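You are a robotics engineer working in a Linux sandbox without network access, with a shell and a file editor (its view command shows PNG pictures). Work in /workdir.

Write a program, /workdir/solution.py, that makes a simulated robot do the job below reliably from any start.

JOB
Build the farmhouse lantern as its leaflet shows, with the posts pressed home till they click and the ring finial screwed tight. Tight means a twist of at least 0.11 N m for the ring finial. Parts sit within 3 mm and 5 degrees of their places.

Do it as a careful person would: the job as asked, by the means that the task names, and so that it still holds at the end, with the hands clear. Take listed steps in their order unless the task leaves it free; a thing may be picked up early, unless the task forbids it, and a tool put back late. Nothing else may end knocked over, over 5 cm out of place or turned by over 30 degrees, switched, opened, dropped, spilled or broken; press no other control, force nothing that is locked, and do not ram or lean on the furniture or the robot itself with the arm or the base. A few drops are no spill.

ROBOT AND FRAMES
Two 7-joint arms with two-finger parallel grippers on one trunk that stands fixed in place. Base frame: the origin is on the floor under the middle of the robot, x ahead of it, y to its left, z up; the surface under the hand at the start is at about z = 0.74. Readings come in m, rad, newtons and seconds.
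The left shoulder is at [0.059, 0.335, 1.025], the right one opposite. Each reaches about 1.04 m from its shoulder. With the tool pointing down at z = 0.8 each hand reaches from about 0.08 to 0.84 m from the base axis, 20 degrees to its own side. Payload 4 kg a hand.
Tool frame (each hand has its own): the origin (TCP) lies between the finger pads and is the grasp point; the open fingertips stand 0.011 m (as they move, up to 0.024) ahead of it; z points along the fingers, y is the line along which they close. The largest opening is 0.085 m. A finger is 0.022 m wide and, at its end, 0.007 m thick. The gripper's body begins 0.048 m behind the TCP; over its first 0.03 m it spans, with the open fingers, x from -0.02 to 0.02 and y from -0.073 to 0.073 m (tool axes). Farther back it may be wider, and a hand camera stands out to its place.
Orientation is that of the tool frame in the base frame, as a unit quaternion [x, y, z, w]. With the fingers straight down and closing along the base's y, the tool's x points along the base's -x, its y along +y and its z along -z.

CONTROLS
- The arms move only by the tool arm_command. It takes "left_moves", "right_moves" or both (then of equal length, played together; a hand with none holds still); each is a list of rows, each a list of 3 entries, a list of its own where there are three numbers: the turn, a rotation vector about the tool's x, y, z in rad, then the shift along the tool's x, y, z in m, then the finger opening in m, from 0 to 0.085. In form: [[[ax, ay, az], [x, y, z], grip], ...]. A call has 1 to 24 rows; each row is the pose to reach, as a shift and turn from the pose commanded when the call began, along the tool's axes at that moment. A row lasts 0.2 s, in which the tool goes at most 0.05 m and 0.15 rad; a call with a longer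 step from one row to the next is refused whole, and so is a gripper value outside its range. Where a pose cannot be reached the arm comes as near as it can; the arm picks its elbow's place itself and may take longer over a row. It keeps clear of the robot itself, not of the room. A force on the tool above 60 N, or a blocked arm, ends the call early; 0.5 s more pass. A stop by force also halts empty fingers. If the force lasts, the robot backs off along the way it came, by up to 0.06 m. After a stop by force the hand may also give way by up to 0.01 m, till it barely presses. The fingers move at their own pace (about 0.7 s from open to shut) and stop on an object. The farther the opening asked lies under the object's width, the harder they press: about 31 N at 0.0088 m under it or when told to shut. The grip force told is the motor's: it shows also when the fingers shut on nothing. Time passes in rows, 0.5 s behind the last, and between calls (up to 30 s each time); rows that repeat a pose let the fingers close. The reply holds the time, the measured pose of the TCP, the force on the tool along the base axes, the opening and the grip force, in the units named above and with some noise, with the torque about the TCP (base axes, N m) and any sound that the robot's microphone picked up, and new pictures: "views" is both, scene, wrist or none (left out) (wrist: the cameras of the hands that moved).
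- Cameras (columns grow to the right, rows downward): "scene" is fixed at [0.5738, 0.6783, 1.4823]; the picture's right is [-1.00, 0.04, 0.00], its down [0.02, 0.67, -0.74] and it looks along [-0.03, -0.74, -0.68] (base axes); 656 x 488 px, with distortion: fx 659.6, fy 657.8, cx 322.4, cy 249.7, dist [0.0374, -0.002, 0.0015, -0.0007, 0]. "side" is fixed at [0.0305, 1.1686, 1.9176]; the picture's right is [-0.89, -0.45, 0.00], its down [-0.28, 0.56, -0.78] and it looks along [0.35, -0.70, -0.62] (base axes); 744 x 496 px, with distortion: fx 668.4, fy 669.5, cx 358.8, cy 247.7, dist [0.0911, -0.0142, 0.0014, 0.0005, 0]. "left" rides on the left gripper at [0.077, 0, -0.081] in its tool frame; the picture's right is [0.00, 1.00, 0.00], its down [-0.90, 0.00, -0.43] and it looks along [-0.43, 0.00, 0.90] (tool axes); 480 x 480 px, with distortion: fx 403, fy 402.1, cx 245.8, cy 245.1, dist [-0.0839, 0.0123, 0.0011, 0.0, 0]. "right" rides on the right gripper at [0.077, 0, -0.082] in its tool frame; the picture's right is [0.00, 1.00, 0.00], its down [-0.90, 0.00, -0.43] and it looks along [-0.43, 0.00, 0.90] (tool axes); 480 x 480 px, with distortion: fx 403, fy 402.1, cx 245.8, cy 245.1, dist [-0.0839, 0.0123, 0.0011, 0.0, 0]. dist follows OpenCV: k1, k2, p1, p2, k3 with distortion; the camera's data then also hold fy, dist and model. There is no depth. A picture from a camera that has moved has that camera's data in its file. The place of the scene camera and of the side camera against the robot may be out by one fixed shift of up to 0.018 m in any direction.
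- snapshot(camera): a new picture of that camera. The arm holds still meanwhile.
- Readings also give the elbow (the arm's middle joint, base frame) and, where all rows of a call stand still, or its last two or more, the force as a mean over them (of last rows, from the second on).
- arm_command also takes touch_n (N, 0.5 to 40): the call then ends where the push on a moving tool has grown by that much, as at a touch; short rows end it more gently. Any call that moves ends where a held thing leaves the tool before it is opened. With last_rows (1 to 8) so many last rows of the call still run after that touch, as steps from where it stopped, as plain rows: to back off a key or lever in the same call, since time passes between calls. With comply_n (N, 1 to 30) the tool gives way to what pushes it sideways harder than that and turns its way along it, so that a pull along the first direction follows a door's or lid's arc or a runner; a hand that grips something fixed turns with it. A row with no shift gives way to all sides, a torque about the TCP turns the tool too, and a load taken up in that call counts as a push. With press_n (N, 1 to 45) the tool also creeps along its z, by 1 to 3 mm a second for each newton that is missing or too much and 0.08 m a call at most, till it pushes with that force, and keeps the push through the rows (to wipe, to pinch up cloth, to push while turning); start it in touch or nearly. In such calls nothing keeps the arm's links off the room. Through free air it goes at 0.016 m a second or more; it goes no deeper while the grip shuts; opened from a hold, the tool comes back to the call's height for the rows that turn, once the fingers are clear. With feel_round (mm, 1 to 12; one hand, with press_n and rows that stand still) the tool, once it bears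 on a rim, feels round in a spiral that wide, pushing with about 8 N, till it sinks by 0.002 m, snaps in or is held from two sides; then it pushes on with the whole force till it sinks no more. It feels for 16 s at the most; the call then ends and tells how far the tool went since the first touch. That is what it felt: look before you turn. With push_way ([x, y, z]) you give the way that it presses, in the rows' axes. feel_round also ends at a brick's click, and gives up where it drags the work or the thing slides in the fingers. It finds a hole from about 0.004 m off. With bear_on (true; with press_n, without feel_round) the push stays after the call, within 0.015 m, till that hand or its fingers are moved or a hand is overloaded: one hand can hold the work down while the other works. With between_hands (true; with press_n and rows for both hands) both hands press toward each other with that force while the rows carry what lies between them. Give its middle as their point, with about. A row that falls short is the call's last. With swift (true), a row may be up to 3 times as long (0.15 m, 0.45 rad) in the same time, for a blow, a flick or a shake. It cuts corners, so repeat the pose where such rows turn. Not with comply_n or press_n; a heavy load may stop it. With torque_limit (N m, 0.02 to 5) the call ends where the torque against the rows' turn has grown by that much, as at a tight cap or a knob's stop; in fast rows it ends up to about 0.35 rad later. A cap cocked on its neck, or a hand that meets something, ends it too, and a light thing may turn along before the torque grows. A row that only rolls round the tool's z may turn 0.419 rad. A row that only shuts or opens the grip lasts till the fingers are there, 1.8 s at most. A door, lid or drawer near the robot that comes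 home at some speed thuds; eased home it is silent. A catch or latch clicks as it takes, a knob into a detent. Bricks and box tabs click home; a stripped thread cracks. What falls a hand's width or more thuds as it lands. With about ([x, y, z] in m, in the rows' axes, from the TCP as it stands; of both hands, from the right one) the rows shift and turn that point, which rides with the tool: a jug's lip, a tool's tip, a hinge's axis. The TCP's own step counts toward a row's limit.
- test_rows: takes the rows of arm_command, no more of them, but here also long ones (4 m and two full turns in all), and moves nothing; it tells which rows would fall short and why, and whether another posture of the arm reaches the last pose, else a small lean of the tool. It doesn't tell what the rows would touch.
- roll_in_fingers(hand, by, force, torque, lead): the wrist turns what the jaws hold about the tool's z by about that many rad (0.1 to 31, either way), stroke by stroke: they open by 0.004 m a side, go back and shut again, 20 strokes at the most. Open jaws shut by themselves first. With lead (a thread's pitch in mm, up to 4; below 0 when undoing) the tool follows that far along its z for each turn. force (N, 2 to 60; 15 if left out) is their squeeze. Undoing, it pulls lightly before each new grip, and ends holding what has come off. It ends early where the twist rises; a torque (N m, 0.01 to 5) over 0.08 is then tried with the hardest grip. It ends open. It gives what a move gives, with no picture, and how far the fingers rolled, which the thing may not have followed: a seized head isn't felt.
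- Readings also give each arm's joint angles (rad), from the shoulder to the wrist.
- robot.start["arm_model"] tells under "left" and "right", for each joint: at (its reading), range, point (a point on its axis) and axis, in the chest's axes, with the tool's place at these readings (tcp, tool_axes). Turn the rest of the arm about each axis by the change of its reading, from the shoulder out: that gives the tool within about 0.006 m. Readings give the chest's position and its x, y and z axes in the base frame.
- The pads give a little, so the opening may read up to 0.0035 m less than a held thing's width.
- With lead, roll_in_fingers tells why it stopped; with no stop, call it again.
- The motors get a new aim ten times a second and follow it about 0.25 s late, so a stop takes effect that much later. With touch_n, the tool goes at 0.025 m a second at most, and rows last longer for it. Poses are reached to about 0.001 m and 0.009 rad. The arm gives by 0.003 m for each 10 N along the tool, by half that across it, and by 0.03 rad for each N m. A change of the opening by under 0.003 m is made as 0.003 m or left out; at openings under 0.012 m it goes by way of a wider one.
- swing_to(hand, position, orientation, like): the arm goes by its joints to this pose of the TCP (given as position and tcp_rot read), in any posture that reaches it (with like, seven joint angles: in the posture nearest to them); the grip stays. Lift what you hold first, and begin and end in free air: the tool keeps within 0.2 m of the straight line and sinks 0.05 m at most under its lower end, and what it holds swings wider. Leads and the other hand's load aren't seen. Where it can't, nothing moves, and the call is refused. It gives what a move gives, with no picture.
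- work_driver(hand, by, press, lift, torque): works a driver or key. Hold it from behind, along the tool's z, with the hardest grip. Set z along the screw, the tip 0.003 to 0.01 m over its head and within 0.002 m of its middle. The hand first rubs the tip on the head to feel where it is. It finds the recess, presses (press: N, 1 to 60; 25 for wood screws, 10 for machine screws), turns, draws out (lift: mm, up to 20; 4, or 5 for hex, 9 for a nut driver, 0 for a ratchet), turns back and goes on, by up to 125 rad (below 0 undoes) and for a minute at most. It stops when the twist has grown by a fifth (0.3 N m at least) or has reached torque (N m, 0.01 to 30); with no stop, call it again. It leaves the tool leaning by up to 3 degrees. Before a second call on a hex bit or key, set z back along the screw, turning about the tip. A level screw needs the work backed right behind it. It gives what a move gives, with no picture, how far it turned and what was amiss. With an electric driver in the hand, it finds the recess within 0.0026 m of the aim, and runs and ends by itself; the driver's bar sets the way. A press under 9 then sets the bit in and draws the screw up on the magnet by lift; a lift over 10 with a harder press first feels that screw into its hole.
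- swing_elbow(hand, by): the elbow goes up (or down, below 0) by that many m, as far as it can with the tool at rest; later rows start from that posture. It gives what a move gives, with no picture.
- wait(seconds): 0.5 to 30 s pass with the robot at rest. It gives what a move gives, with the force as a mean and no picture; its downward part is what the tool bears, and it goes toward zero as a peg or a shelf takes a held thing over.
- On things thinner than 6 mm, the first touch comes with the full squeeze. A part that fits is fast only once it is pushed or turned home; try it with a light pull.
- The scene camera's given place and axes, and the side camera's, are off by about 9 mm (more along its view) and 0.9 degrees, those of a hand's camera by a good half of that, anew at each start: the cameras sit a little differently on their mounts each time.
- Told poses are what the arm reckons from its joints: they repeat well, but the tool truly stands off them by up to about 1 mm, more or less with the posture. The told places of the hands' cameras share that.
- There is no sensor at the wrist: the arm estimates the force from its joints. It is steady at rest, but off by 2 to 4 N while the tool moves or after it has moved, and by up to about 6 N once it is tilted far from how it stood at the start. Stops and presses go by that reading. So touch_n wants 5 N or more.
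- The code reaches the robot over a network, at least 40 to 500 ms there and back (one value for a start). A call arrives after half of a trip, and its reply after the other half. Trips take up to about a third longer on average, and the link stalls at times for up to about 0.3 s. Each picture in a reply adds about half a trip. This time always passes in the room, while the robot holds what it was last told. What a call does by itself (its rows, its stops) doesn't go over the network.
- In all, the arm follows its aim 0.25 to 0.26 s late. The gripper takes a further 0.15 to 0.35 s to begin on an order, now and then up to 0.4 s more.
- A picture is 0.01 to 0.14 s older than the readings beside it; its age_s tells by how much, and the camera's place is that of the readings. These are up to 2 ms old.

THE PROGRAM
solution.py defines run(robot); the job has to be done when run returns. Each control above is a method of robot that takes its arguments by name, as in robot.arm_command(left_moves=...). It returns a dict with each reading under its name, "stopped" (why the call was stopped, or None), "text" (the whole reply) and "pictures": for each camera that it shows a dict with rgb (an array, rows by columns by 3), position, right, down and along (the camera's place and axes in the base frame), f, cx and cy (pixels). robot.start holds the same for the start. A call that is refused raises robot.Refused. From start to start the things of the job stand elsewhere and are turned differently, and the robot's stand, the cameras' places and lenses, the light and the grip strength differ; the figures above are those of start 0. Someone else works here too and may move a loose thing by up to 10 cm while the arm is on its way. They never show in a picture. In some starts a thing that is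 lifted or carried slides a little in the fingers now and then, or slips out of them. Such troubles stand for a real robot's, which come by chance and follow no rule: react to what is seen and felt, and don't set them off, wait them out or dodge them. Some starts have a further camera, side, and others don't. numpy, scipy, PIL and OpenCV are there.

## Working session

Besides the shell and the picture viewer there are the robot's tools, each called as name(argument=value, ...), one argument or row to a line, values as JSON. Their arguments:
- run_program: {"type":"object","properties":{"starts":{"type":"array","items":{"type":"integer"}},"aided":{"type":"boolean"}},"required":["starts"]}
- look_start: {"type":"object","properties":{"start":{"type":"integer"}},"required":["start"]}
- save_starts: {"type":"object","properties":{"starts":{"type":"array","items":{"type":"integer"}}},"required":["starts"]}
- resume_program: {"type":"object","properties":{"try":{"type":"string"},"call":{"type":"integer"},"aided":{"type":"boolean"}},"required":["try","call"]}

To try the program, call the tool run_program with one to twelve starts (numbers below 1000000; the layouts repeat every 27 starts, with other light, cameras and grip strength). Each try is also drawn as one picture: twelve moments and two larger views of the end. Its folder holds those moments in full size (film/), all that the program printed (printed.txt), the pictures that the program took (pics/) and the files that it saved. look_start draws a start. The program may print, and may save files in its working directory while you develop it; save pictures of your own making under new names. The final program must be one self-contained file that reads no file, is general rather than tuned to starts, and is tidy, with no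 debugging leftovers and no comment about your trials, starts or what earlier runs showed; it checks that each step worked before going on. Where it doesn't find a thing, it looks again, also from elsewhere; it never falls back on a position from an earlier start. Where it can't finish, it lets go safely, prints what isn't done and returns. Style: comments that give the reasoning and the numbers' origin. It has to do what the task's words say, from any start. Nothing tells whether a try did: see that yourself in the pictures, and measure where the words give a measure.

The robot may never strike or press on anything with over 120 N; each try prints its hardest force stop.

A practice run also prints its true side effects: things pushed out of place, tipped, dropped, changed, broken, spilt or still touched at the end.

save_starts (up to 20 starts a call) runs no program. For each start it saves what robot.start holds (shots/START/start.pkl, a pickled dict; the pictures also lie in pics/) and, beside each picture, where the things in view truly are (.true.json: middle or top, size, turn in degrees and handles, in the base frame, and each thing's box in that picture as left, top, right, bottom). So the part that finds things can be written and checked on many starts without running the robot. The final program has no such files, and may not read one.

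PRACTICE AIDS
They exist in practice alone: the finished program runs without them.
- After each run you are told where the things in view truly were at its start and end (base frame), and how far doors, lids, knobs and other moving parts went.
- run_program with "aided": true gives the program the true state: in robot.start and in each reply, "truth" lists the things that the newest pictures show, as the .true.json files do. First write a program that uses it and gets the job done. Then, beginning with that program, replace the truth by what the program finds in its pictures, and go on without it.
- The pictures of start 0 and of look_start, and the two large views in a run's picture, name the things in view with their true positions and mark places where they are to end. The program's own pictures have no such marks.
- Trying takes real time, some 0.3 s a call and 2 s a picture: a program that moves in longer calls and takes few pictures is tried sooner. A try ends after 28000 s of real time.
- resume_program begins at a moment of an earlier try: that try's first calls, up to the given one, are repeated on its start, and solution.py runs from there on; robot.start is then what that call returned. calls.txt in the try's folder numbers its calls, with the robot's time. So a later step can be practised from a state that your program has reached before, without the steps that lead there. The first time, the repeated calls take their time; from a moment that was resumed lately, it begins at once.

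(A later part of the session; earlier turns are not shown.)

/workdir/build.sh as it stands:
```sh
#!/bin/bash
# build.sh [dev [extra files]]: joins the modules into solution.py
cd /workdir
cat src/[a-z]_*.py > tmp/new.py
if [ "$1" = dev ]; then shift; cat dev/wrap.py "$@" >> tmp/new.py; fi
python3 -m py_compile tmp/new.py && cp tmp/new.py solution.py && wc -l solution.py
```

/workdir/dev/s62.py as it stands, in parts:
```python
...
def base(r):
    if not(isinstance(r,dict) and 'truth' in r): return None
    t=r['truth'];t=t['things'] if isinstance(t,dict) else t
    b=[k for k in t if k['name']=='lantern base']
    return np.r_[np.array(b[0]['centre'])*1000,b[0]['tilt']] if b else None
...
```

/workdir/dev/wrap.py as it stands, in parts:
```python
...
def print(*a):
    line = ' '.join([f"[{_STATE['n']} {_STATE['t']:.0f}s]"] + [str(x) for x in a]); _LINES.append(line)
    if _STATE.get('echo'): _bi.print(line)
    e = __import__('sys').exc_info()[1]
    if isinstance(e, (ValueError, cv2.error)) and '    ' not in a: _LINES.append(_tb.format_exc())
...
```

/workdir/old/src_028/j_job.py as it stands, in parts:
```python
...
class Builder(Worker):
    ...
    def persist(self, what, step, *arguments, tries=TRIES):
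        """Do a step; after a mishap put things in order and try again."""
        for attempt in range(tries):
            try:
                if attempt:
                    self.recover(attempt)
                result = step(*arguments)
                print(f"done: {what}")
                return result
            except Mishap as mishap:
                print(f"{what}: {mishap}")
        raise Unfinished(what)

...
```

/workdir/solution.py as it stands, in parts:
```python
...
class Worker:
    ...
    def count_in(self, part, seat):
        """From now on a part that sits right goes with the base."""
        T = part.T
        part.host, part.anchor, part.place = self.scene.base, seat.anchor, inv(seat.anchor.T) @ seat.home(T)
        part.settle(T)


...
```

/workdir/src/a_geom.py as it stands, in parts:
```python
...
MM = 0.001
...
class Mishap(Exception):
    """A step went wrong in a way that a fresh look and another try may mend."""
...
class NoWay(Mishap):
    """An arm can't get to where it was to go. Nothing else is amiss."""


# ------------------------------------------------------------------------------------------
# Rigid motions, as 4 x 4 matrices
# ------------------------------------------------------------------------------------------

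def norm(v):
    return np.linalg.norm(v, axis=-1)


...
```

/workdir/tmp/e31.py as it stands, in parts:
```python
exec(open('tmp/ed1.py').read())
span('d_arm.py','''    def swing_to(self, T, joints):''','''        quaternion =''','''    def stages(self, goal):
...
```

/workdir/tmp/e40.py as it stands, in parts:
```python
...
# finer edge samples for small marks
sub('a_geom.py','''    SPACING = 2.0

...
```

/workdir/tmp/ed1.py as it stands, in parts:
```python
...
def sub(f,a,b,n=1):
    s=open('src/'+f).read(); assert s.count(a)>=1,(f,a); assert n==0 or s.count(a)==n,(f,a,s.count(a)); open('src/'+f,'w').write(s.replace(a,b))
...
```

```bash
cd /workdir && cat src/i_work.py
```

```text
# ------------------------------------------------------------------------------------------
# Getting about, looking round, taking and leaving parts
# ------------------------------------------------------------------------------------------

TOUCH = 6   # N; the force estimate wanders by up to 4 N in a move


class Worker:
    """Both hands and what they know of the table."""

    def __init__(self, robot):
        self.line = Robot(robot)
        self.hands = self.left, self.right = self.line.hands
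        self.scene = Scene(table_height=0.74)
        self.glimpses = []   # close views in which a part wasn't where it was thought to be
        self.first_views = [hand.view(hand.lens) for hand in self.hands]

    # -- moving --

    def space(self, hand, others=None, opening=None):
        """The room of a hand. others stands for the other arm, if that is not to be taken as it is."""
        load = hand.load and Body(hand.load.kind.shape.solids, hand.load.local)
        bodies = self.scene.obstacles(hand.load) + (hand.other.bodies(20 * MM) if others is None else others)
        return Space(hand, Room(bodies), hand.opening if opening is None else opening, load)

    def get_clear(self, hand):
        """Draw a hand out of a tight place: straight up with a load, else as best it goes."""
        space = self.space(hand, hand.other.bodies())
        if space.gap(hand.T, hand.joints) > CLEAR - 5 * MM:
            return
        back = -hand.T[:3, 2]
        pivot = apply(hand.load.T, hand.load.kind.feet.mean(0)) if hand.load else None
        ways = [space.way_out(hand.T, hand.joints, direction, pivot, worst=-np.inf)
                for direction in ([Z] if hand.load else [back, Z, unit(back + Z)])]
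        way = max(filter(None, ways), key=lambda way: way.gap, default=None)
        hand.play(way.tools[1:] if way else [raised(hand.T, k * 10 * MM) for k in range(1, 9)])

    def travel(self, hand, tool, joints, make_room=True):
        """Bring a hand to a pose in the clear, parking the other one if that is in the way."""
        for attempt in range(4):
            self.get_clear(hand)
            route = self.space(hand).route(hand.joints, joints)
            if make_room and (route is None or attempt == 2):
                self.park(hand.other)
                route = self.space(hand).route(hand.joints, joints)
            if route is None:
                break
            if len(route) == 1 and np.abs(joints - hand.joints).max() < 0.25:
                hand.glide(tool)
            else:
                all(hand.swing_to(T, via) for T, via in zip([*hand.forward(route)[1][:-1], tool], route))
            if np.less(apart(hand.T, tool), (8 * MM, 3 * DEG)).all():
                return
        raise NoWay(f"the {hand.name} hand has no clear way")

    def park(self, hand):
        if not hand.is_parked:
            self.travel(hand, hand.forward(hand.parked)[1][0], hand.parked, make_room=False)

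    def reach_in(self, tools, costs, opening, favourite):
        """Lower the empty fingers of the hand that can do it best to one of these poses. Returns that hand."""
        choices = [(cost + (hand is not favourite), tool, joints, hand) for hand in self.hands
                   for cost, tool, joints in self.reachable(hand, tools, costs)]
        for _, tool, joints, hand in sorted(choices, key=lambda choice: choice[0]):
            way = self.space(hand, [], opening).way_out(tool, joints, Z, worst=0.5 * MM)
            if way:
                self.get_clear(hand)
                hand.grip(opening)
                if self.space(hand, opening=opening).way_out(tool, joints, Z, worst=way.gap - 0.1 * MM) is None:
                    self.park(hand.other)
                self.travel(hand, way.tools[-1], way.joints)
                if hand.glide(tool, step=4 * MM, touch_n=TOUCH):
                    raise Mishap("the fingers met something on their way down")
                return hand
        raise Mishap("no hand reaches there")

    @staticmethod
    def reachable(hand, tools, costs):
        """Those of the poses that a hand reaches, with their joint angles and whole cost, cheapest first."""
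        joints, strains = hand.postures(np.array(tools)[:, None])
        costs = strains + costs + 0.15 * np.abs(joints[:, 0] - hand.joints).max(1)
        return [(costs[k], tools[k], joints[k, 0]) for k in np.argsort(costs) if np.isfinite(costs[k])]

    # -- looking round --

    def see(self, target, distance=0.45, yaw=0, lean=25, hand=None):
        """A view of a point from about this side, by default with the free hand on its side; [] if there is none."""
        hand = hand or (self.left if target[1] > self.scene.board[1, 3] + 0.05 else self.right)
        hand = hand.other if hand.load else hand
        changes = np.array([(d, y, n) for d in (0, 1, 2) for y in (-2, -1, 0, 1, 2) for n in (-1, 0, 1, 2)])
        tools = [hand.aimed(target, distance + 0.05 * d, (yaw + 20 * y) * DEG, (lean + 10 * n) * DEG) for d, y, n in changes]
        space = self.space(hand, others=[], opening=WIDE_OPEN)
        clear = (choice for choice in self.reachable(hand, tools, (changes ** 2).sum(1)) if space.gap(*choice[1:]) >= CLEAR)
        for _, tool, joints in islice(clear, 0, 12, 4):
            if self.post(hand, tool, joints):
                return [hand.look()]
        return []

    def post(self, hand, tool, joints, make_room=True):
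        """Bring a free hand to a place from which it is to look. False if it can't get there."""
        self.get_clear(hand)
        hand.grip(WIDE_OPEN)
        try:
            self.travel(hand, tool, joints, make_room)
        except NoWay:
            return False
        return True

    def sweeps(self, near=None):
        """Views of the table, a few at a time, each lot from other sides than the last. The cameras
        take in 0.5 m from a height of 0.45 m."""
        if near is not None:
            yield self.see(np.array([*near[:2], self.scene.board[2, 3]]), 0.4)
        for x, yaw, lean in ((0, 0, 25), (-0.27, 0, 10), (-0.12, 40, 35), (0.08, -40, 45)):
            yield sum((self.see(apply(self.scene.board, (x, y, 0)), 0.45, yaw, lean) for y in (-0.32, -0.05, 0.25)), [])

    def survey(self):
        """Find the base, calibrate the cameras on it, and find the other parts."""
        scene = self.scene
        views = list(self.first_views)
        scene.parts, scene.base = [], None
        for wide in self.sweeps():
            if found := scene.seek(BASE, wide, scene.LIKELY):
                break
        else:
            raise Mishap("the base is not to be seen")
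        scene.base = Part(BASE, found[0])
        scene.parts.append(scene.base)
        for hand in self.hands[::-1]:
            for yaw, lean in ((-70, 55), (20, 10)):
                views += self.see(scene.base.T[:3, 3], 0.33, hand.side * yaw, lean, hand)
        if scene.calibrate(wide + views) < 0.5:
            raise Mishap("the views of the base disagree")
        scene.find_board(wide + views)
        scene.take_stock(wide)
        self.search()

    def search(self, views=(), near=None):
        """Look for the missing parts, from more and more sides. Meanwhile the hands keep high."""
        scene, views, sweeps = self.scene, list(views), self.sweeps(near)
        while scene.missing() and (lot := next(sweeps, None)) is not None:
            views += lot
            for part in scene.loose():
                if any(scene.gone(part, view) for view in lot):
                    scene.parts.remove(part)
            scene.take_stock(views, fallen=True)
        scene.take_stock(views, [scene.POSSIBLE], fallen=True)
        scene.wary = False

    def find_lantern(self):
        """Look at the lantern from two sides and follow it, if it has been moved. Returns the views."""
        scene = self.scene
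        target = scene.base.T[:3, 3] + 0.05 * Z
        views = self.see(target, 0.4, -50, 50) + self.see(target, 0.4, 50, 50)
        if not (scene.follow_lantern(views) or scene.follow_lantern(views + self.see(target, 0.55, 0, 15))):
            raise Mishap("the lantern is not to be seen")
        return views

    def strike(self, part):
        """Strike a part from the scene, to be looked for again."""
        self.scene.last_seen = part.middle
        self.scene.parts.remove(part)
        if part.host in self.hands:
            part.host.load = None

    def lose(self, part, why):
        """Give up a try at a part. Unless it is held, where it lies is now in doubt."""
        if part.host not in self.hands:
            self.strike(part)
        raise Mishap(why)

    def check_on(self, part, *views):
        """Bring a loose part's pose up to date, and make sure that the others in view lie as they did."""
        scene, kind = self.scene, part.kind
        T, edges, _ = scene.refine_askew(kind, part.T, views, [part], spread=2.5 * MM)
        if edges < 0.3 or edges < 0.55 and verdict(scene.scans(views, kind, part), kind.shape, T)[0] < 0.5:
            self.glimpses = list(views)
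            self.lose(part, f"the {kind.name} is no longer where it was")
        if kind is PANEL and tilt_of(T) < 10 * DEG:
            # The hand sees it edge-on, so the fit wanders along the slot, in which it has no play.
            T = T @ shift(-(inv(part.T) @ T)[1, 3] * Y)
        part.local = T
        if kind.marks and tilt_of(T) > 30 * DEG:
            part.proof += scene.way_round(part, views)
            if part.proof < 0:
                part.local, part.proof = kind.upended(T), -part.proof
        for other in scene.loose():
            if other is not part and any(scene.gone(other, view) for view in views):
                self.lose(other, f"the {other.kind.name} is no longer where it was")

    def examine(self, part):
        """Look closely at a loose part: from above, and at the end that faces the robot."""
        along = wrap(heading(part.T[:3, 2]), np.pi) / DEG * (tilt_of(part.T) > 30 * DEG)
        if views := self.see(part.middle, 0.22) + self.see(part.middle, 0.22, along, 60):
            self.check_on(part, *views)

    # -- taking --

    def approach(self, plan):
        self.get_clear(plan.hand)
        plan.hand.grip(plan.take.opening)
        self.travel(plan.hand, plan.take.back.tools[-1], plan.take.back.joints, make_room=plan.part.host not in self.hands)

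    def close_on(self, plan, look):
        """Close in on a part and shut the fingers, looking again on the way, since someone may move it."""
        hand, part, grasp = plan.hand, plan.part, plan.grasp

        def square():
            return part.kind.nearest(part.T, plan.take.T) @ grasp.T

        def miss(why):
            hand.shunned.append(hand.joints)
            hand.misses.append(square())
            hand.grip(plan.take.opening)
            self.lose(part, f"the fingers {why} the {part.kind.name}")

        for back in (42 * MM, 0, 0):
            look()
            tool = hand.eased(backed(square(), back), part.T[:3, 3], part.kind.cant)
            if apart(hand.T, tool)[0] > 1 * MM and hand.glide(tool, step=5 * MM, touch_n=TOUCH + 2):
                break
        # Round a flat part the fingertips come within 1 mm of the board, and may touch it.
        if back or apart(hand.T, tool)[0] > 2.2 * MM:
            miss("met something on the way to")
        hand.grip(0.0)
        if not grasp.width - 3.5 * MM < hand.opening < grasp.width + 3 * MM:
            miss("didn't shut on")
        # The pads have centred and squared the part; along them it stays where it was.
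        off = to_six(inv(hand.T) @ square())
        part.host, part.local, part.width = hand, from_six(off * [0, 1, 0, 1, 0, 1]) @ inv(grasp.T), hand.opening
        hand.load = part

    def take(self, plan):
        part = plan.part

        def look():
            self.check_on(part, plan.hand.look())
            if apart(part.kind.nearest(part.T, plan.take.T), plan.take.T)[1] > 9 * DEG:
                raise Askew(f"the {part.kind.name} lies otherwise than it seemed from afar")

        self.close_on(plan, look)
        self.get_clear(plan.hand)

    def hand_over(self, first, second, seat):
        """Lift a part with one hand and pass it to the other."""
        giver, part = first.hand, first.part

        def look():
            part.local = self.gauge_held(part, seat, [giver.look(), giver.other.look()]).grip

        self.approach(first)
        self.take(first)
        self.park(second.hand)
        self.travel(giver, first.leave.up.tools[-1], first.leave.up.joints)
        self.approach(second)
        self.close_on(second, look)
        giver.load = None
        giver.grip(first.leave.opening)
        giver.glide(backed(giver.T, 70 * MM), step=8 * MM)
        self.park(giver)

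    def aside_plan(self, part):
        """A plan to put a part on a bare spot of the board, upright if a hand can manage that."""
        scene, kind = self.scene, part.kind
        sites = [Site(hand, kind, kind.lifts, part.T, 20 * MM, scene.obstacles(part)) for hand in self.hands if not part.host]
        lifts = list(dict.fromkeys(grasp for site in sites for _, grasp, _ in site.workable(16)))
        if not (part.host or lifts):
            raise NoWay(f"no hand gets at the {kind.name}")
        for side in sorted((-0.22, 0.0, 0.22), key=lambda side: abs(side - part.T[1, 3] + scene.board[1, 3])):
            spots = [spot for view in self.see(apply(scene.board, (-0.03, side, 0))) for spot in scene.bare_spots(view)]
            for poses in kind.on_board:
                goals = [scene.resting(kind, shift(spot) @ T @ shift(-kind.shape.middle)) for spot in spots for T in poses]
                plan = held_plan(scene, part.host, goals, 10 * MM) if part.host else best_plan(scene, self.hands, [part], lifts, goals, 10 * MM)
                if plan:
                    return plan
        raise NoWay(f"the {kind.name} can't be put on a bare spot")

    def move_aside(self, part):
        """Put a part, held or not, on a bare spot of the board."""
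        plan = self.aside_plan(part)
        hand = plan.hand
        if not part.host:
            self.approach(plan)
            self.take(plan)
        self.travel(hand, plan.leave.up.tools[-1], plan.leave.up.joints)
        down = plan.leave.T @ inv(part.local)
        if not hand.glide(raised(down, 4 * MM), step=2.5 * MM, touch_n=TOUCH):
            hand.glide(raised(down, -2 * MM), step=1 * MM, touch_n=TOUCH)
        self.let_go(hand, plan.leave.opening)
        part.local = plan.leave.T
        self.check_on(part, hand.look())

    # -- setting in --

    def viewpoint(self, plan, seat, ways):
        """Where the free hand sees best how the part meets its seat, out of the way of these moves."""
        hand, observer, kind = plan.hand, plan.hand.other, seat.kind
        passing = [body for way in ways for T in way.tools[::6] + way.tools[-1:]
                   for body in hand.limbs(way.joints, T, plan.leave.opening, 20 * MM)]
        passing += [Body(kind.shape.solids, T @ inv(plan.grasp.T)) for T in plan.leave.up.tools[::5]]
        passing += [Body(ROLLING_HAND, plan.leave.up.tools[0], 20 * MM)] * (plan.part.host is self.scene.base)
        space = self.space(observer, passing, WIDE_OPEN)
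        over = raised(plan.leave.T, kind.entry - kind.early + 3 * MM)
        target, held = apply(over, kind.feet.mean(0)), over @ plan.grasp.T
        screens = hand.limbs(plan.leave.up.joints, held, plan.grasp.width)
        own = View(hand.lens, [held, hand.mount], [Body(finger_solids(int(plan.grasp.width / MM)), held)])
        gauge = Gauge(self.scene, seat, plan.part, (held, inv(plan.grasp.T)))
        tools = [observer.aimed(target, distance, yaw * DEG, lean * DEG)
                 for distance in (0.2, 0.27, 0.35) for yaw in range(-120, 121, 20) for lean in (55, 75, 95)]
        best, least = None, np.inf
        for cost, tool, joints in self.reachable(observer, [observer.T] + tools, np.r_[-0.5, np.zeros(len(tools))]):
            if cost < min(least - 2, 6) and space.gap(tool, joints) >= CLEAR:
                side = View(observer.lens, [tool, observer.mount], screens + [Body(finger_solids(85), tool)])
                cost += gauge.doubt([own, side]) / (0.03 * MM) + gauge.doubt([side]) / (0.6 * MM)
                if cost < least:
                    best, least = (tool, joints), cost
        return best

    def watch(self, plan, seat, ways):
        """Post the free hand beside the seat, or park it if it can't stand anywhere there."""
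        observer = plan.hand.other
        for _ in range(3):
            viewpoint = self.viewpoint(plan, seat, ways)
            if viewpoint and (apart(viewpoint[0], observer.T)[0] < 2 * MM or self.post(observer, *viewpoint, make_room=False)):
                return
            if viewpoint:
                observer.shunned.append(viewpoint[1])
        self.park(observer)

    def gauge_held(self, part, seat, views):
        """Measure how a held part sits in the fingers. True fits agree by 0.55 to 1, false ones by
        less. Most parts stay as they were taken, so a fit that has slid must be clearly better;
        only the finial rolls readily, which takes its foot a long way."""
        corners, far = part.kind.shape.corners, (20 if part.kind is FINIAL else 2.5) * MM

        def gauge(grip, reach):
            return Gauge(self.scene, seat, part, (views[0].chain[0], grip)).measure(views, reach)

        def merit(fitted):
            slide = norm(apply(fitted.grip, corners) - apply(part.local, corners)).max()
            return fitted.agreement - 0.4 * (1 - fitted.agreement) * ramp(slide, far / 2, far)

        best = max(gauge(part.local, 2.5), gauge(part.local, 7), key=merit)
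        if best.agreement < 0.9:
            slid = max((gauge(grip, 4) for grip in slid_grips(views, part, part.local, 5)), key=merit)
            if merit(slid) > merit(best) + 0.02:
                best = gauge(slid.grip, 3)
        if best.agreement < 0.35:
            raise Mishap(f"the {part.kind.name} isn't in the fingers as it was")
        return best

    def align(self, part, seat):
        """Measure a held part against its seat. Returns the views."""
        views, before = [part.host.look(), part.host.other.look()], self.scene.base.T
        gauge = self.gauge_held(part, seat, views)
        if gauge.lantern < 0.75 and self.scene.follow_lantern(views):
            gauge = self.gauge_held(part, seat, views)
        if gauge.lantern < 0.55 or apart(before, self.scene.base.T)[0] > 15 * MM:
            raise Mishap("the lantern is no longer where it was")
        gauge.adopt()
        return views

    def check_ends(self, part, views):
        """Of a part that has lain on its side, make sure in the hand which end is up. Its marks score
        -2 at the least when it is held right, and -8 or less when it is upside down."""
        if part.proof and (balance := self.scene.way_round(part, views)) < -4.5:
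            part.local, part.proof = part.kind.upended(part.local), -balance
            raise Mishap(f"the {part.kind.name} is held upside down")

    def holding(self, part, seat, height):
        """The tool pose that holds a part so high over its seat."""
        goal = raised(seat.home(part.T), height)
        return part.host.eased(goal @ inv(part.local), apply(goal, part.kind.feet.mean(0)), 20 * DEG)

    def height(self, part, seat):
        return seat.error(part.T)[2, 3]

    def lower(self, part, seat, end):
        """Move a held part along its seat's axis. True if it touched something."""
        start = self.height(part, seat)
        heights = np.linspace(start, end, int(abs(start - end) / (5 * MM)) + 2)[1:]
        return part.host.glide(*[self.holding(part, seat, height) for height in heights], touch_n=TOUCH)

    def seated(self, part, seat, entries):
        """Whether a held part is nearer to its seat than to the rim. After a touch the hand gives way by
        up to 2 mm. The finial has only 1.1 mm to go, so if it ends alike time and again, that is its seat."""
        kind = part.kind
        leeway = 0.3 * MM * max(entries - 1, 0) * (kind is FINIAL)
        return self.height(part, seat) < kind.early + min(0.55 * (kind.entry - kind.early), 4.2 * MM) + leeway

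    def sink(self, part, seat, aside):
        """Lower a part from just over the rim till it touches: slowly past the rim and onto the seat.
        Arm and pads give by 1 mm for each newton, so the way goes on for 6 mm and more beyond either.
        It is one call, since a touch counts from the call's start."""
        kind = part.kind
        past = kind.entry - 6 * MM
        heights = np.r_[np.linspace(kind.entry + 0.5 * MM, past, 6), np.arange(past, 3 * MM, -20 * MM)[1:], np.arange(min(3 * MM, past), -9 * MM, -1.5 * MM)]
        heights = np.unique(heights.clip(kind.early or None, np.inf))[::-1]
        part.host.play([shift(aside * (height >= past)) @ self.holding(part, seat, height) for height in heights], touch_n=TOUCH)

    def insert(self, part, seat):
        """Each entry meets the rim with its own chance error, so a second one mostly goes in where the
        first didn't; they spiral outward, since the measure itself may be 1.5 mm off. The part may
        slide in the fingers at a touch, so only a new measure tells whether it is in."""
        hand, over, clicks = part.host, part.kind.entry + 4 * MM, self.line.clicks
        hand.glide(self.holding(part, seat, self.height(part, seat)), step=5 * MM)
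        self.lower(part, seat, over)
        for attempt in range(10):
            self.align(part, seat)
            if self.seated(part, seat, attempt) or self.line.clicks > clicks:
                return
            if self.height(part, seat) < over - 3 * MM:
                self.lower(part, seat, over)
            aside = 0.55 * MM * np.sqrt(attempt) * level(2.4 * attempt + yaw_of(seat.T))
            hand.glide(shift(aside) @ self.holding(part, seat, over - 2 * MM), step=2 * MM)
            self.sink(part, seat, aside)
        if not seat.holds(part.T):
            raise Mishap(f"the {part.kind.name} doesn't go in")

    def let_go(self, hand, opening):
        """Open, and draw back along the fingers."""
        hand.load.pass_to(None)
        hand.load = None
        hand.grip(opening)
        self.get_clear(hand)

    def gauge_free(self, part, seat, views, bar=0.4):
        """Measure a part that stands at or near its seat. False if it isn't there."""
        def merit(gauge):
            """The edges of an empty seat can look like the part's, but then it is sunk into it, or lacks its colour."""
            T = product(gauge.chains[part])
            return gauge.agreement * (seat.error(T)[2, 3] > -4.5 * MM and self.scene.coloured(part, T, views))

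        def measure():
            gauges = [Gauge(self.scene, seat, part, near=part.T).measure(views, 2.5)]
            for T in seat.guesses(part.T):
                gauges.append(Gauge(self.scene, seat, part, near=T).measure(views, 6))
                # False fits agree by 0.5 at most; the more guesses have failed, the less is asked.
                if max(gauge.agreement for gauge in gauges) > 0.67 - 0.01 * len(gauges):
                    break
            return max(gauges, key=merit)

        best = measure()
        if best.lantern < 0.75 and self.scene.follow_lantern(views):
            best = measure()
        found = merit(best) > bar
        if found:
            best.adopt()
        return found

    def count_in(self, part, seat):
        """From now on a part that sits right goes with the base."""
        T = part.T
        part.host, part.anchor, part.place = self.scene.base, seat.anchor, inv(seat.anchor.T) @ seat.home(T)
        part.settle(T)
```

```bash
cd /workdir && cat src/j_job.py
```

```text
# ------------------------------------------------------------------------------------------
# The leaflet's steps
# ------------------------------------------------------------------------------------------

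class Unfinished(Exception):
    """A step has failed too often."""


class Builder(Worker):
    TRIES = 10

    def __init__(self, robot):
        super().__init__(robot)
        self.seat = None          # the seat that is being filled
        self.hand = self.right    # the hand that set the last part in

    # -- trying again --

    def persist(self, what, step, *arguments, tries=TRIES):
        """Do a step; after a mishap put things in order and try again. A fit that breaks down on a
        hopeless picture calls for a fresh look just as well."""
        for attempt in range(tries):
            if attempt % 6 == 0:
                self.left.misses, self.right.misses = [], []
            try:
                if attempt:
                    self.recover(attempt)
                result = step(*arguments)
                print(f"done: {what}")
                return result
            except (Mishap, ValueError, cv2.error) as mishap:
                print(f"{what}: {mishap}")
        raise Unfinished(what)

    def check_hands(self):
        """A hand that carries nothing opens, lest it pull at what it was working on."""
        for hand in self.hands:
            if hand.load and hand.opening < hand.load.width - 4.5 * MM:
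                self.strike(hand.load)
            if not hand.load:
                hand.grip(max(hand.order, 24 * MM))

    def look_in_seat(self, views, bar):
        """A missing part may have dropped into its seat. Chance fits agree by up to 0.45, so a fit
        that poor counts only once the part has been seen nowhere else."""
        for part in self.scene.loose(self.seat.kind):
            if norm(self.seat.error(part.T)[:3, 3]) < 6 * MM:
                self.gauge_free(part, self.seat, views, 0.6)
        if self.seat.kind in self.scene.missing():
            part = Part(self.seat.kind, self.seat.T)
            self.scene.parts.append(part)
            if not self.gauge_free(part, self.seat, views, bar):
                self.scene.parts.remove(part)

    def recover(self, attempt):
        """Find out how things stand now."""
        scene = self.scene
        self.check_hands()
        if self.seat and attempt % 3 == 2:
            for part in scene.loose(self.seat.kind):
                self.strike(part)
        scene.wary = scene.base is None or bool(scene.missing())
        for hand in self.hands:
            self.get_clear(hand)
        if self.seat is None:
            return
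        views = self.find_lantern()
        self.look_in_seat(views, 0.6)
        known, glimpses, self.glimpses = list(scene.parts), self.glimpses, []
        self.search(views + glimpses, scene.last_seen)
        for part in scene.loose():
            if part not in known:
                self.examine(part)
        self.look_in_seat(views, 0.4)
        for hand in self.hands:
            if hand.load and attempt % 3 == 0:
                with suppress(NoWay):
                    self.move_aside(hand.load)

    def leave_off(self):
        """Put down what is held, and take both hands out of the way."""
        for hand in self.hands:
            try:
                self.check_hands()
                if hand.load:
                    self.move_aside(hand.load)
            except Mishap as mishap:
                print(f"putting down: {mishap}")
        for hand in self.hands:
            try:
                if hand.load:
                    hand.glide(raised(hand.T, -0.3), step=2 * MM, touch_n=TOUCH)
                    self.let_go(hand, hand.opening + 12 * MM)
                self.park(hand)
            except Mishap as mishap:
                print(f"parking: {mishap}")

    # -- parts that are set in --

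    def candidates(self, seat):
        """The loose parts for a seat. One that lies on the base is in the way of the others."""
        parts = self.scene.loose(seat.kind)
        if not parts:
            raise Mishap(f"no {seat.kind.name} is to be seen")
        return [p for p in parts if np.abs(apply(inv(self.scene.base.T), p.middle)[:2]).max() < 68 * MM] or parts

    def fetch(self, seat):
        """Get a part into a hand, in a grip in which it can be set in."""
        scene, kind = self.scene, seat.kind
        straight = kind.entry - kind.early + 3 * MM
        for _ in range(5):
            for hand in self.hands:
                plan = hand.load and hand.load.kind is kind and held_plan(scene, hand, seat.goals, straight)
                if plan:
                    return plan
                if hand.load:
                    self.move_aside(hand.load)
            parts = self.candidates(seat)
            with suppress(Askew):
                if plan := best_plan(scene, self.hands, parts, kind.grasps, seat.goals, straight):
                    self.approach(plan)
                    self.watch(plan, seat, [plan.take.back, plan.take.up, plan.leave.up, plan.leave.back])
                    self.take(plan)
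                    return plan
                if plans := kind is not FINIAL and handover_plans(scene, self.hands, parts[0], seat.goals[0], straight):
                    self.hand_over(*plans, seat)
                else:
                    self.move_aside(parts[0])
        raise Mishap(f"no hand can set the {kind.name} in")

    def bring(self, seat):
        """Fetch a part and set it into its seat, with the other hand looking on. If the part has
        slid far in the fingers on the way, the hand needs another stance."""
        for _ in range(3):
            plan = self.fetch(seat)
            hand = self.hand = plan.hand
            self.travel(hand, plan.leave.up.tools[-1], plan.leave.up.joints)
            if plan.take is None or hand.other.is_parked:
                self.watch(plan, seat, [plan.leave.up, plan.leave.back])
            self.check_ends(plan.part, self.align(plan.part, seat))
            if np.less(apart(inv(plan.part.local), plan.grasp.T), (8 * MM, 7 * DEG)).all():
                break
        self.insert(plan.part, seat)
        return plan

    def install(self, seat):
        part = next((p for p in self.scene.loose(seat.kind) if seat.holds(p.T)), None)
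        if part is None:
            plan = self.bring(seat)
            part = plan.part
            self.let_go(plan.hand, plan.leave.opening)
            if not self.gauge_free(part, seat, [plan.hand.look(), plan.hand.other.look()]):
                self.lose(part, f"the {part.kind.name} isn't at its seat")
            if not seat.holds(part.T):
                raise Mishap(f"the {part.kind.name} doesn't sit right")
        self.count_in(part, seat)
        return part

    def fit_part(self, what, kind, anchor, offset):
        self.seat = Seat(kind, anchor, offset)
        return self.persist(what, self.install, self.seat)

    def centre_wreath(self, wreath):
        """The wreath lands anywhere in its play, which is as wide as the job allows. If it lies
        far to one side, push it in with the side of the shut fingers."""
        base = self.scene.base
        seat = Seat(WREATH, base, np.eye(4))
        for _ in range(3):
            off = (wreath.T - base.T)[:3, 3] * [1, 1, 0]
            if norm(off) < 1.4 * MM:
                return
            # The wreath's radius and half a finger's width, with the fingertips 3 mm over the base.
            there = base.T[:3, 3] + unit(off) * (45 + 11) * MM + (3 * MM + fingertip(0)) * Z
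            away = unit(off) * (norm(off) + 4 * MM)
            turns = np.array([(side, skew) for side in (0, 180) for skew in (0, 10, -10)])
            tools = [tool_pose(there + away, heading(off) + (side + skew) * DEG, 0.0) for side, skew in turns]
            hand = self.reach_in(tools, np.abs(turns[:, 1]) / 10, 0.0, self.hand)
            start = hand.aim
            hand.glide(shift(-away) @ start, step=1 * MM, touch_n=TOUCH)
            hand.glide(start, step=4 * MM)
            self.get_clear(hand)
            hand.grip(WIDE_OPEN)
            self.gauge_free(wreath, seat, [hand.look(), hand.other.look()])
            self.count_in(wreath, seat)

    def press_home(self, post, clicks):
        """A post slides in the fingers before its catch takes, so push on its top with the
        fingertips, astride the dowel. The hand leans a little, so that a known edge of the
        tips bears, and that edge goes over the post's axis; more lean makes the wrist give.
        Square to the post, the tips would sink into its grooves, nip its core and drag the
        lantern along as they rise; so the hand is turned toward the diagonal."""
        if self.line.clicks > clicks:
            return
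        top, opening = apply(post.T, (POST_LENGTH + 4) * MM * Z), 12 * MM
        square, edge = wrap(yaw_of(post.T), np.pi / 2), shift(9.5 * MM, 0, -fingertip(opening))
        yaws, leans = np.array([(yaw, lean) for yaw in range(-90, 91, 15) for lean in (3, 6, 9, 12, 16)]).T
        tools = [tool_pose(top, square + yaw * DEG, lean * DEG) @ edge for yaw, lean in zip(yaws, leans)]
        off_diagonal = np.abs(yaws % 90 - 45)
        hand = self.reach_in(tools, (leans / 6) ** 2 + (off_diagonal / 19) ** 4, opening, self.hand)
        above = hand.aim
        touched = hand.glide(raised(above, -16 * MM), step=1 * MM, touch_n=TOUCH)
        for force in (26, 38):
            # The catch takes at about 16 N. The post has 2 mm to go; a hand that went further has slid off.
            if touched and self.line.clicks == clicks and hand.T[2, 3] > above[2, 3] - 9 * MM:
                hand.press(force, rows=8)
        hand.glide(raised(hand.T, 45 * MM), step=10 * MM)
        if self.line.clicks == clicks:
            raise Mishap("the post doesn't click")

    # -- the finial --

    ROUND_RING = 60 * MM     # an opening that clears the ring, which is 43 mm across
    STROKE_END = 100 * DEG   # of the wrist's roll, whose ends are at 175 degrees either way
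    # The twist reads -0.1 to 0.25 N m while the finial runs free, so 0.42 is at least 0.17 N m: well
    # over the 0.11 asked for, and well under the 0.8 that the thread bears. The loose lantern would
    # turn along at 0.2 N m; pressed onto the board with 25 N it holds about 0.7.
    TIGHT, HOLD_DOWN = 0.42, 25

    def clear_round_base(self):
        """Move what lies so near the base that no hand could get at it once the lantern is up. The finial
        is too small to tell from afar how it lies."""
        scene = self.scene
        for finial in scene.loose(FINIAL):
            self.examine(finial)
        lantern = Body([Solid(box(68, 68, -24, POST_LENGTH + 20), box(25, 25, 200, 220))], scene.base.T)
        bodies = scene.obstacles(*scene.parts) + [lantern]
        for part in [p for p in scene.parts if p.kind in (ROOF, DISC, FINIAL)]:
            sites = (Site(hand, part.kind, part.kind.grasps, part.T, 20 * MM, bodies) for hand in self.hands)
            if part.host or not any(stance.cost < 6 for site in sites for _, _, stance in site.workable(12)):
                self.move_aside(part)

    def straddle(self, finial, seat):
        """Lower open fingers over the ring, with the other hand looking on from the side. Returns the first."""
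        sites = [Site(hand, FINIAL, ASTRIDE, finial.T, 0.0, self.scene.obstacles(finial), cant=2) for hand in self.hands]
        plans = [Plan(site.hand, finial, grasp, stance, stance) for site in sites for _, grasp, stance in site.workable(2)]
        plan = min(plans, key=lambda plan: plan.take.cost, default=None)
        if plan is None:
            raise Mishap("no hand reaches the ring from above")
        self.approach(plan)
        self.watch(plan, seat, [plan.take.back])
        if plan.hand.glide(plan.take.back.tools[0], step=5 * MM, touch_n=TOUCH + 2):
            raise Mishap("the fingers met something on the way to the ring")
        return plan.hand

    def look_at_ring(self, hand, finial, seat):
        """Open, roll the wrist back by half a turn, and see how the ring stands."""
        hand.grip(self.ROUND_RING)
        hand.note_aim(None)
        if hand.rolled > 25 * DEG:
            hand.roll(-np.pi, 20 * DEG)
        caught = seat.to_go(finial.T) < seat.CAUGHT
        if not (self.gauge_free(finial, seat, [hand.look(), hand.other.look()]) and seat.holds(finial.T)):
            if caught:
                raise Mishap("the finial can't be made out")
            self.lose(finial, "the finial doesn't stand on the stud")

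    @staticmethod
    def square_up(hand, finial, seat, higher):
        """Set the fingers square to the ring. Their tips would be only 1.8 mm over its foot, so a little higher."""
        tool = min((seat.home(finial.T) @ grasp.T for grasp in ASTRIDE), key=lambda T: apart(T, hand.T)[1])
        hand.glide(hand.eased(raised(tool, higher), finial.middle, 8 * DEG), step=4 * MM, turn_step=0.14)

    def stands_firm(self, hand):
        """The twist reads too unsteadily in a move, so turn on in small steps and read it at rest.
        From its seat the finial takes 18 degrees to come tight."""
        hand.press(self.HOLD_DOWN)
        for _ in range(6):
            if hand.twist < self.TIGHT:
                hand.roll(4 * DEG, 2 * DEG, press_n=self.HOLD_DOWN)
        return hand.twist >= self.TIGHT

    def wring(self, hand, force):
        """Grip the ring, bear down and turn to the end of the stroke. True if it came tight before."""
        hand.grip(0.0)
        if not 4 * MM < hand.opening < 10 * MM:
            raise Mishap("the fingers didn't shut on the ring")
        hand.press(force)
        tight, limit = False, 0.3 if force == self.HOLD_DOWN else 0.45
        for _ in range(5):
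            if hand.rolled < self.STROKE_END - 2 * DEG and not tight:
                stopped = hand.roll(min(self.STROKE_END - hand.rolled, 120 * DEG), 5 * DEG, press_n=force, torque_limit=limit)
                tight = (stopped or hand.twist > limit) and self.stands_firm(hand)
        # A light press, so that the fingers don't dive when they open. It leaves the commanded pose 5 mm deep.
        hand.press(7)
        hand.grip(self.ROUND_RING)
        hand.play([raised(hand.aim, 5 * MM)])
        return tight

    def screw_on(self, seat):
        """Half a turn at a time. The thread is started under a light push. While the finial runs
        free, the fingers stay 12 mm apart and drive the ring like a fork, which puts no side load
        on the loose roof. For the last two strokes or so they grip it and hold the lantern down."""
        finial = (self.scene.fitted(FINIAL) or [self.install(seat)])[0]
        hand = self.straddle(finial, seat)
        self.look_at_ring(hand, finial, seat)
        to_go = seat.LENGTH
        for stroke in range(24):
            to_go = min(to_go, seat.to_go(finial.T))
            caught, forked = to_go < seat.CAUGHT, 1.2 * MM < to_go < seat.CAUGHT
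            self.square_up(hand, finial, seat, (3 if forked else 1) * MM)
            start, lag, tight = hand.rolled, 13 * DEG * forked, False   # the ring's play in the fork
            if forked:
                hand.grip(12 * MM)
                hand.roll(self.STROKE_END - start, 12 * DEG)
            else:
                tight = self.wring(hand, self.HOLD_DOWN if caught else 7 if stroke < 4 else 15)
            to_go -= caught * seat.LEAD * max(hand.rolled - start - lag, 0.0) / (2 * np.pi)
            yaw = yaw_of(inv(seat.T) @ hand.T @ inv(ASTRIDE[0].T)) + lag
            finial.local = inv(self.scene.base.T) @ seat.T @ upright((max(to_go, 0.0) - seat.LENGTH) * Z, yaw)
            self.look_at_ring(hand, finial, seat)
            if tight and seat.to_go(finial.T) > 1.8 * MM:
                raise Mishap("the finial jams before it is down on the disc")
            if tight:
                self.get_clear(hand)
                return
        raise Mishap("the finial isn't tight")

    def build(self):
        self.persist("finding the parts", self.survey)
        base = self.scene.base
        holder = self.fit_part("candle holder", HOLDER, base, shift(-12 * MM * Z))
        wreath = self.fit_part("wreath", WREATH, holder, shift(12 * MM * Z))
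        self.persist("centring the wreath", self.centre_wreath, wreath)
        self.fit_part("candle", CANDLE, holder, shift(4 * MM * Z))
        with suppress(Unfinished):
            self.persist("making room round the base", self.clear_round_base, tries=3)
        # Far ones first, so that no hand has to reach over what stands already.
        for number, (x, y) in enumerate(CORNERS, 1):
            clicks = self.line.clicks
            post = self.fit_part(f"post {number}", POST, base, shift(x * MM, y * MM, 0))
            self.persist(f"pressing post {number} home", self.press_home, post, clicks)
        for number, side in enumerate((0, -90, 90, 180), 1):
            self.fit_part(f"panel {number}", PANEL, base, turn(side * DEG * Z) @ shift(PITCH * MM * X))
        frame = self.fit_part("top frame", FRAME, base, shift(POST_LENGTH * MM * Z))
        roof = self.fit_part("roof", ROOF, frame, shift(4 * MM * Z))
        self.fit_part("disc", DISC, roof, shift(DISC_SEAT * MM * Z))
        self.seat = Thread(FINIAL, roof, shift(((DISC_SEAT + 10) * MM + Thread.LENGTH) * Z))
        self.persist("ring finial", self.screw_on, self.seat)


def run(robot):
    builder = Builder(robot)
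    try:
        builder.build()
        print("The lantern is built.")
    except Unfinished as step:
        print(f"Not done: {step}, and the steps after it.")
    finally:
        builder.leave_off()
```

```bash
cd /workdir && cat > tmp/e70.py <<'E'
exec(open('tmp/ed1.py').read())
sub('a_geom.py','''    """An arm can't get to where it was to go. Nothing else is amiss."""
''','''    """An arm can't get to where it was to go. Nothing else is amiss."""


# A fit that breaks down on a hopeless picture calls for a fresh look just as a mishap does.
TROUBLE = (Mishap, ValueError, IndexError, cv2.error)
''')
sub('j_job.py','''        """Do a step; after a mishap put things in order and try again. A fit that breaks down on a
        hopeless picture calls for a fresh look just as well."""''','''        """Do a step; after a mishap put things in order and try again."""''')
sub('j_job.py','except (Mishap, ValueError, cv2.error) as mishap:','except TROUBLE as mishap:')
sub('j_job.py','''            except Mishap as mishap:
                print(f"putting''','''            except TROUBLE as mishap:
                print(f"putting''')
sub('j_job.py','''            except Mishap as mishap:
                print(f"parking''','''            except TROUBLE as mishap:
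                print(f"parking''')
sub('j_job.py','''            self.count_in(wreath, seat)

''','''            self.count_in(wreath, seat)
        if norm((wreath.T - base.T)[:2, 3]) > 2.5 * MM:
            raise Mishap("the wreath stays to one side")

''')
E
cat tmp/ed1.py; python3 tmp/e70.py && ./build.sh && cp solution.py tmp/before_wrap.py && awk 'length>120{print FILENAME":"FNR": "length}' src/*.py | wc -l
```

```text
import re
def sub(f,a,b,n=1):
    s=open('src/'+f).read(); assert s.count(a)>=1,(f,a); assert n==0 or s.count(a)==n,(f,a,s.count(a)); open('src/'+f,'w').write(s.replace(a,b))
def span(f,start,end,new):
    s=open('src/'+f).read(); i=s.index(start); j=s.index(end,i); open('src/'+f,'w').write(s[:i]+new+s[j:])
2943 solution.py
85
```

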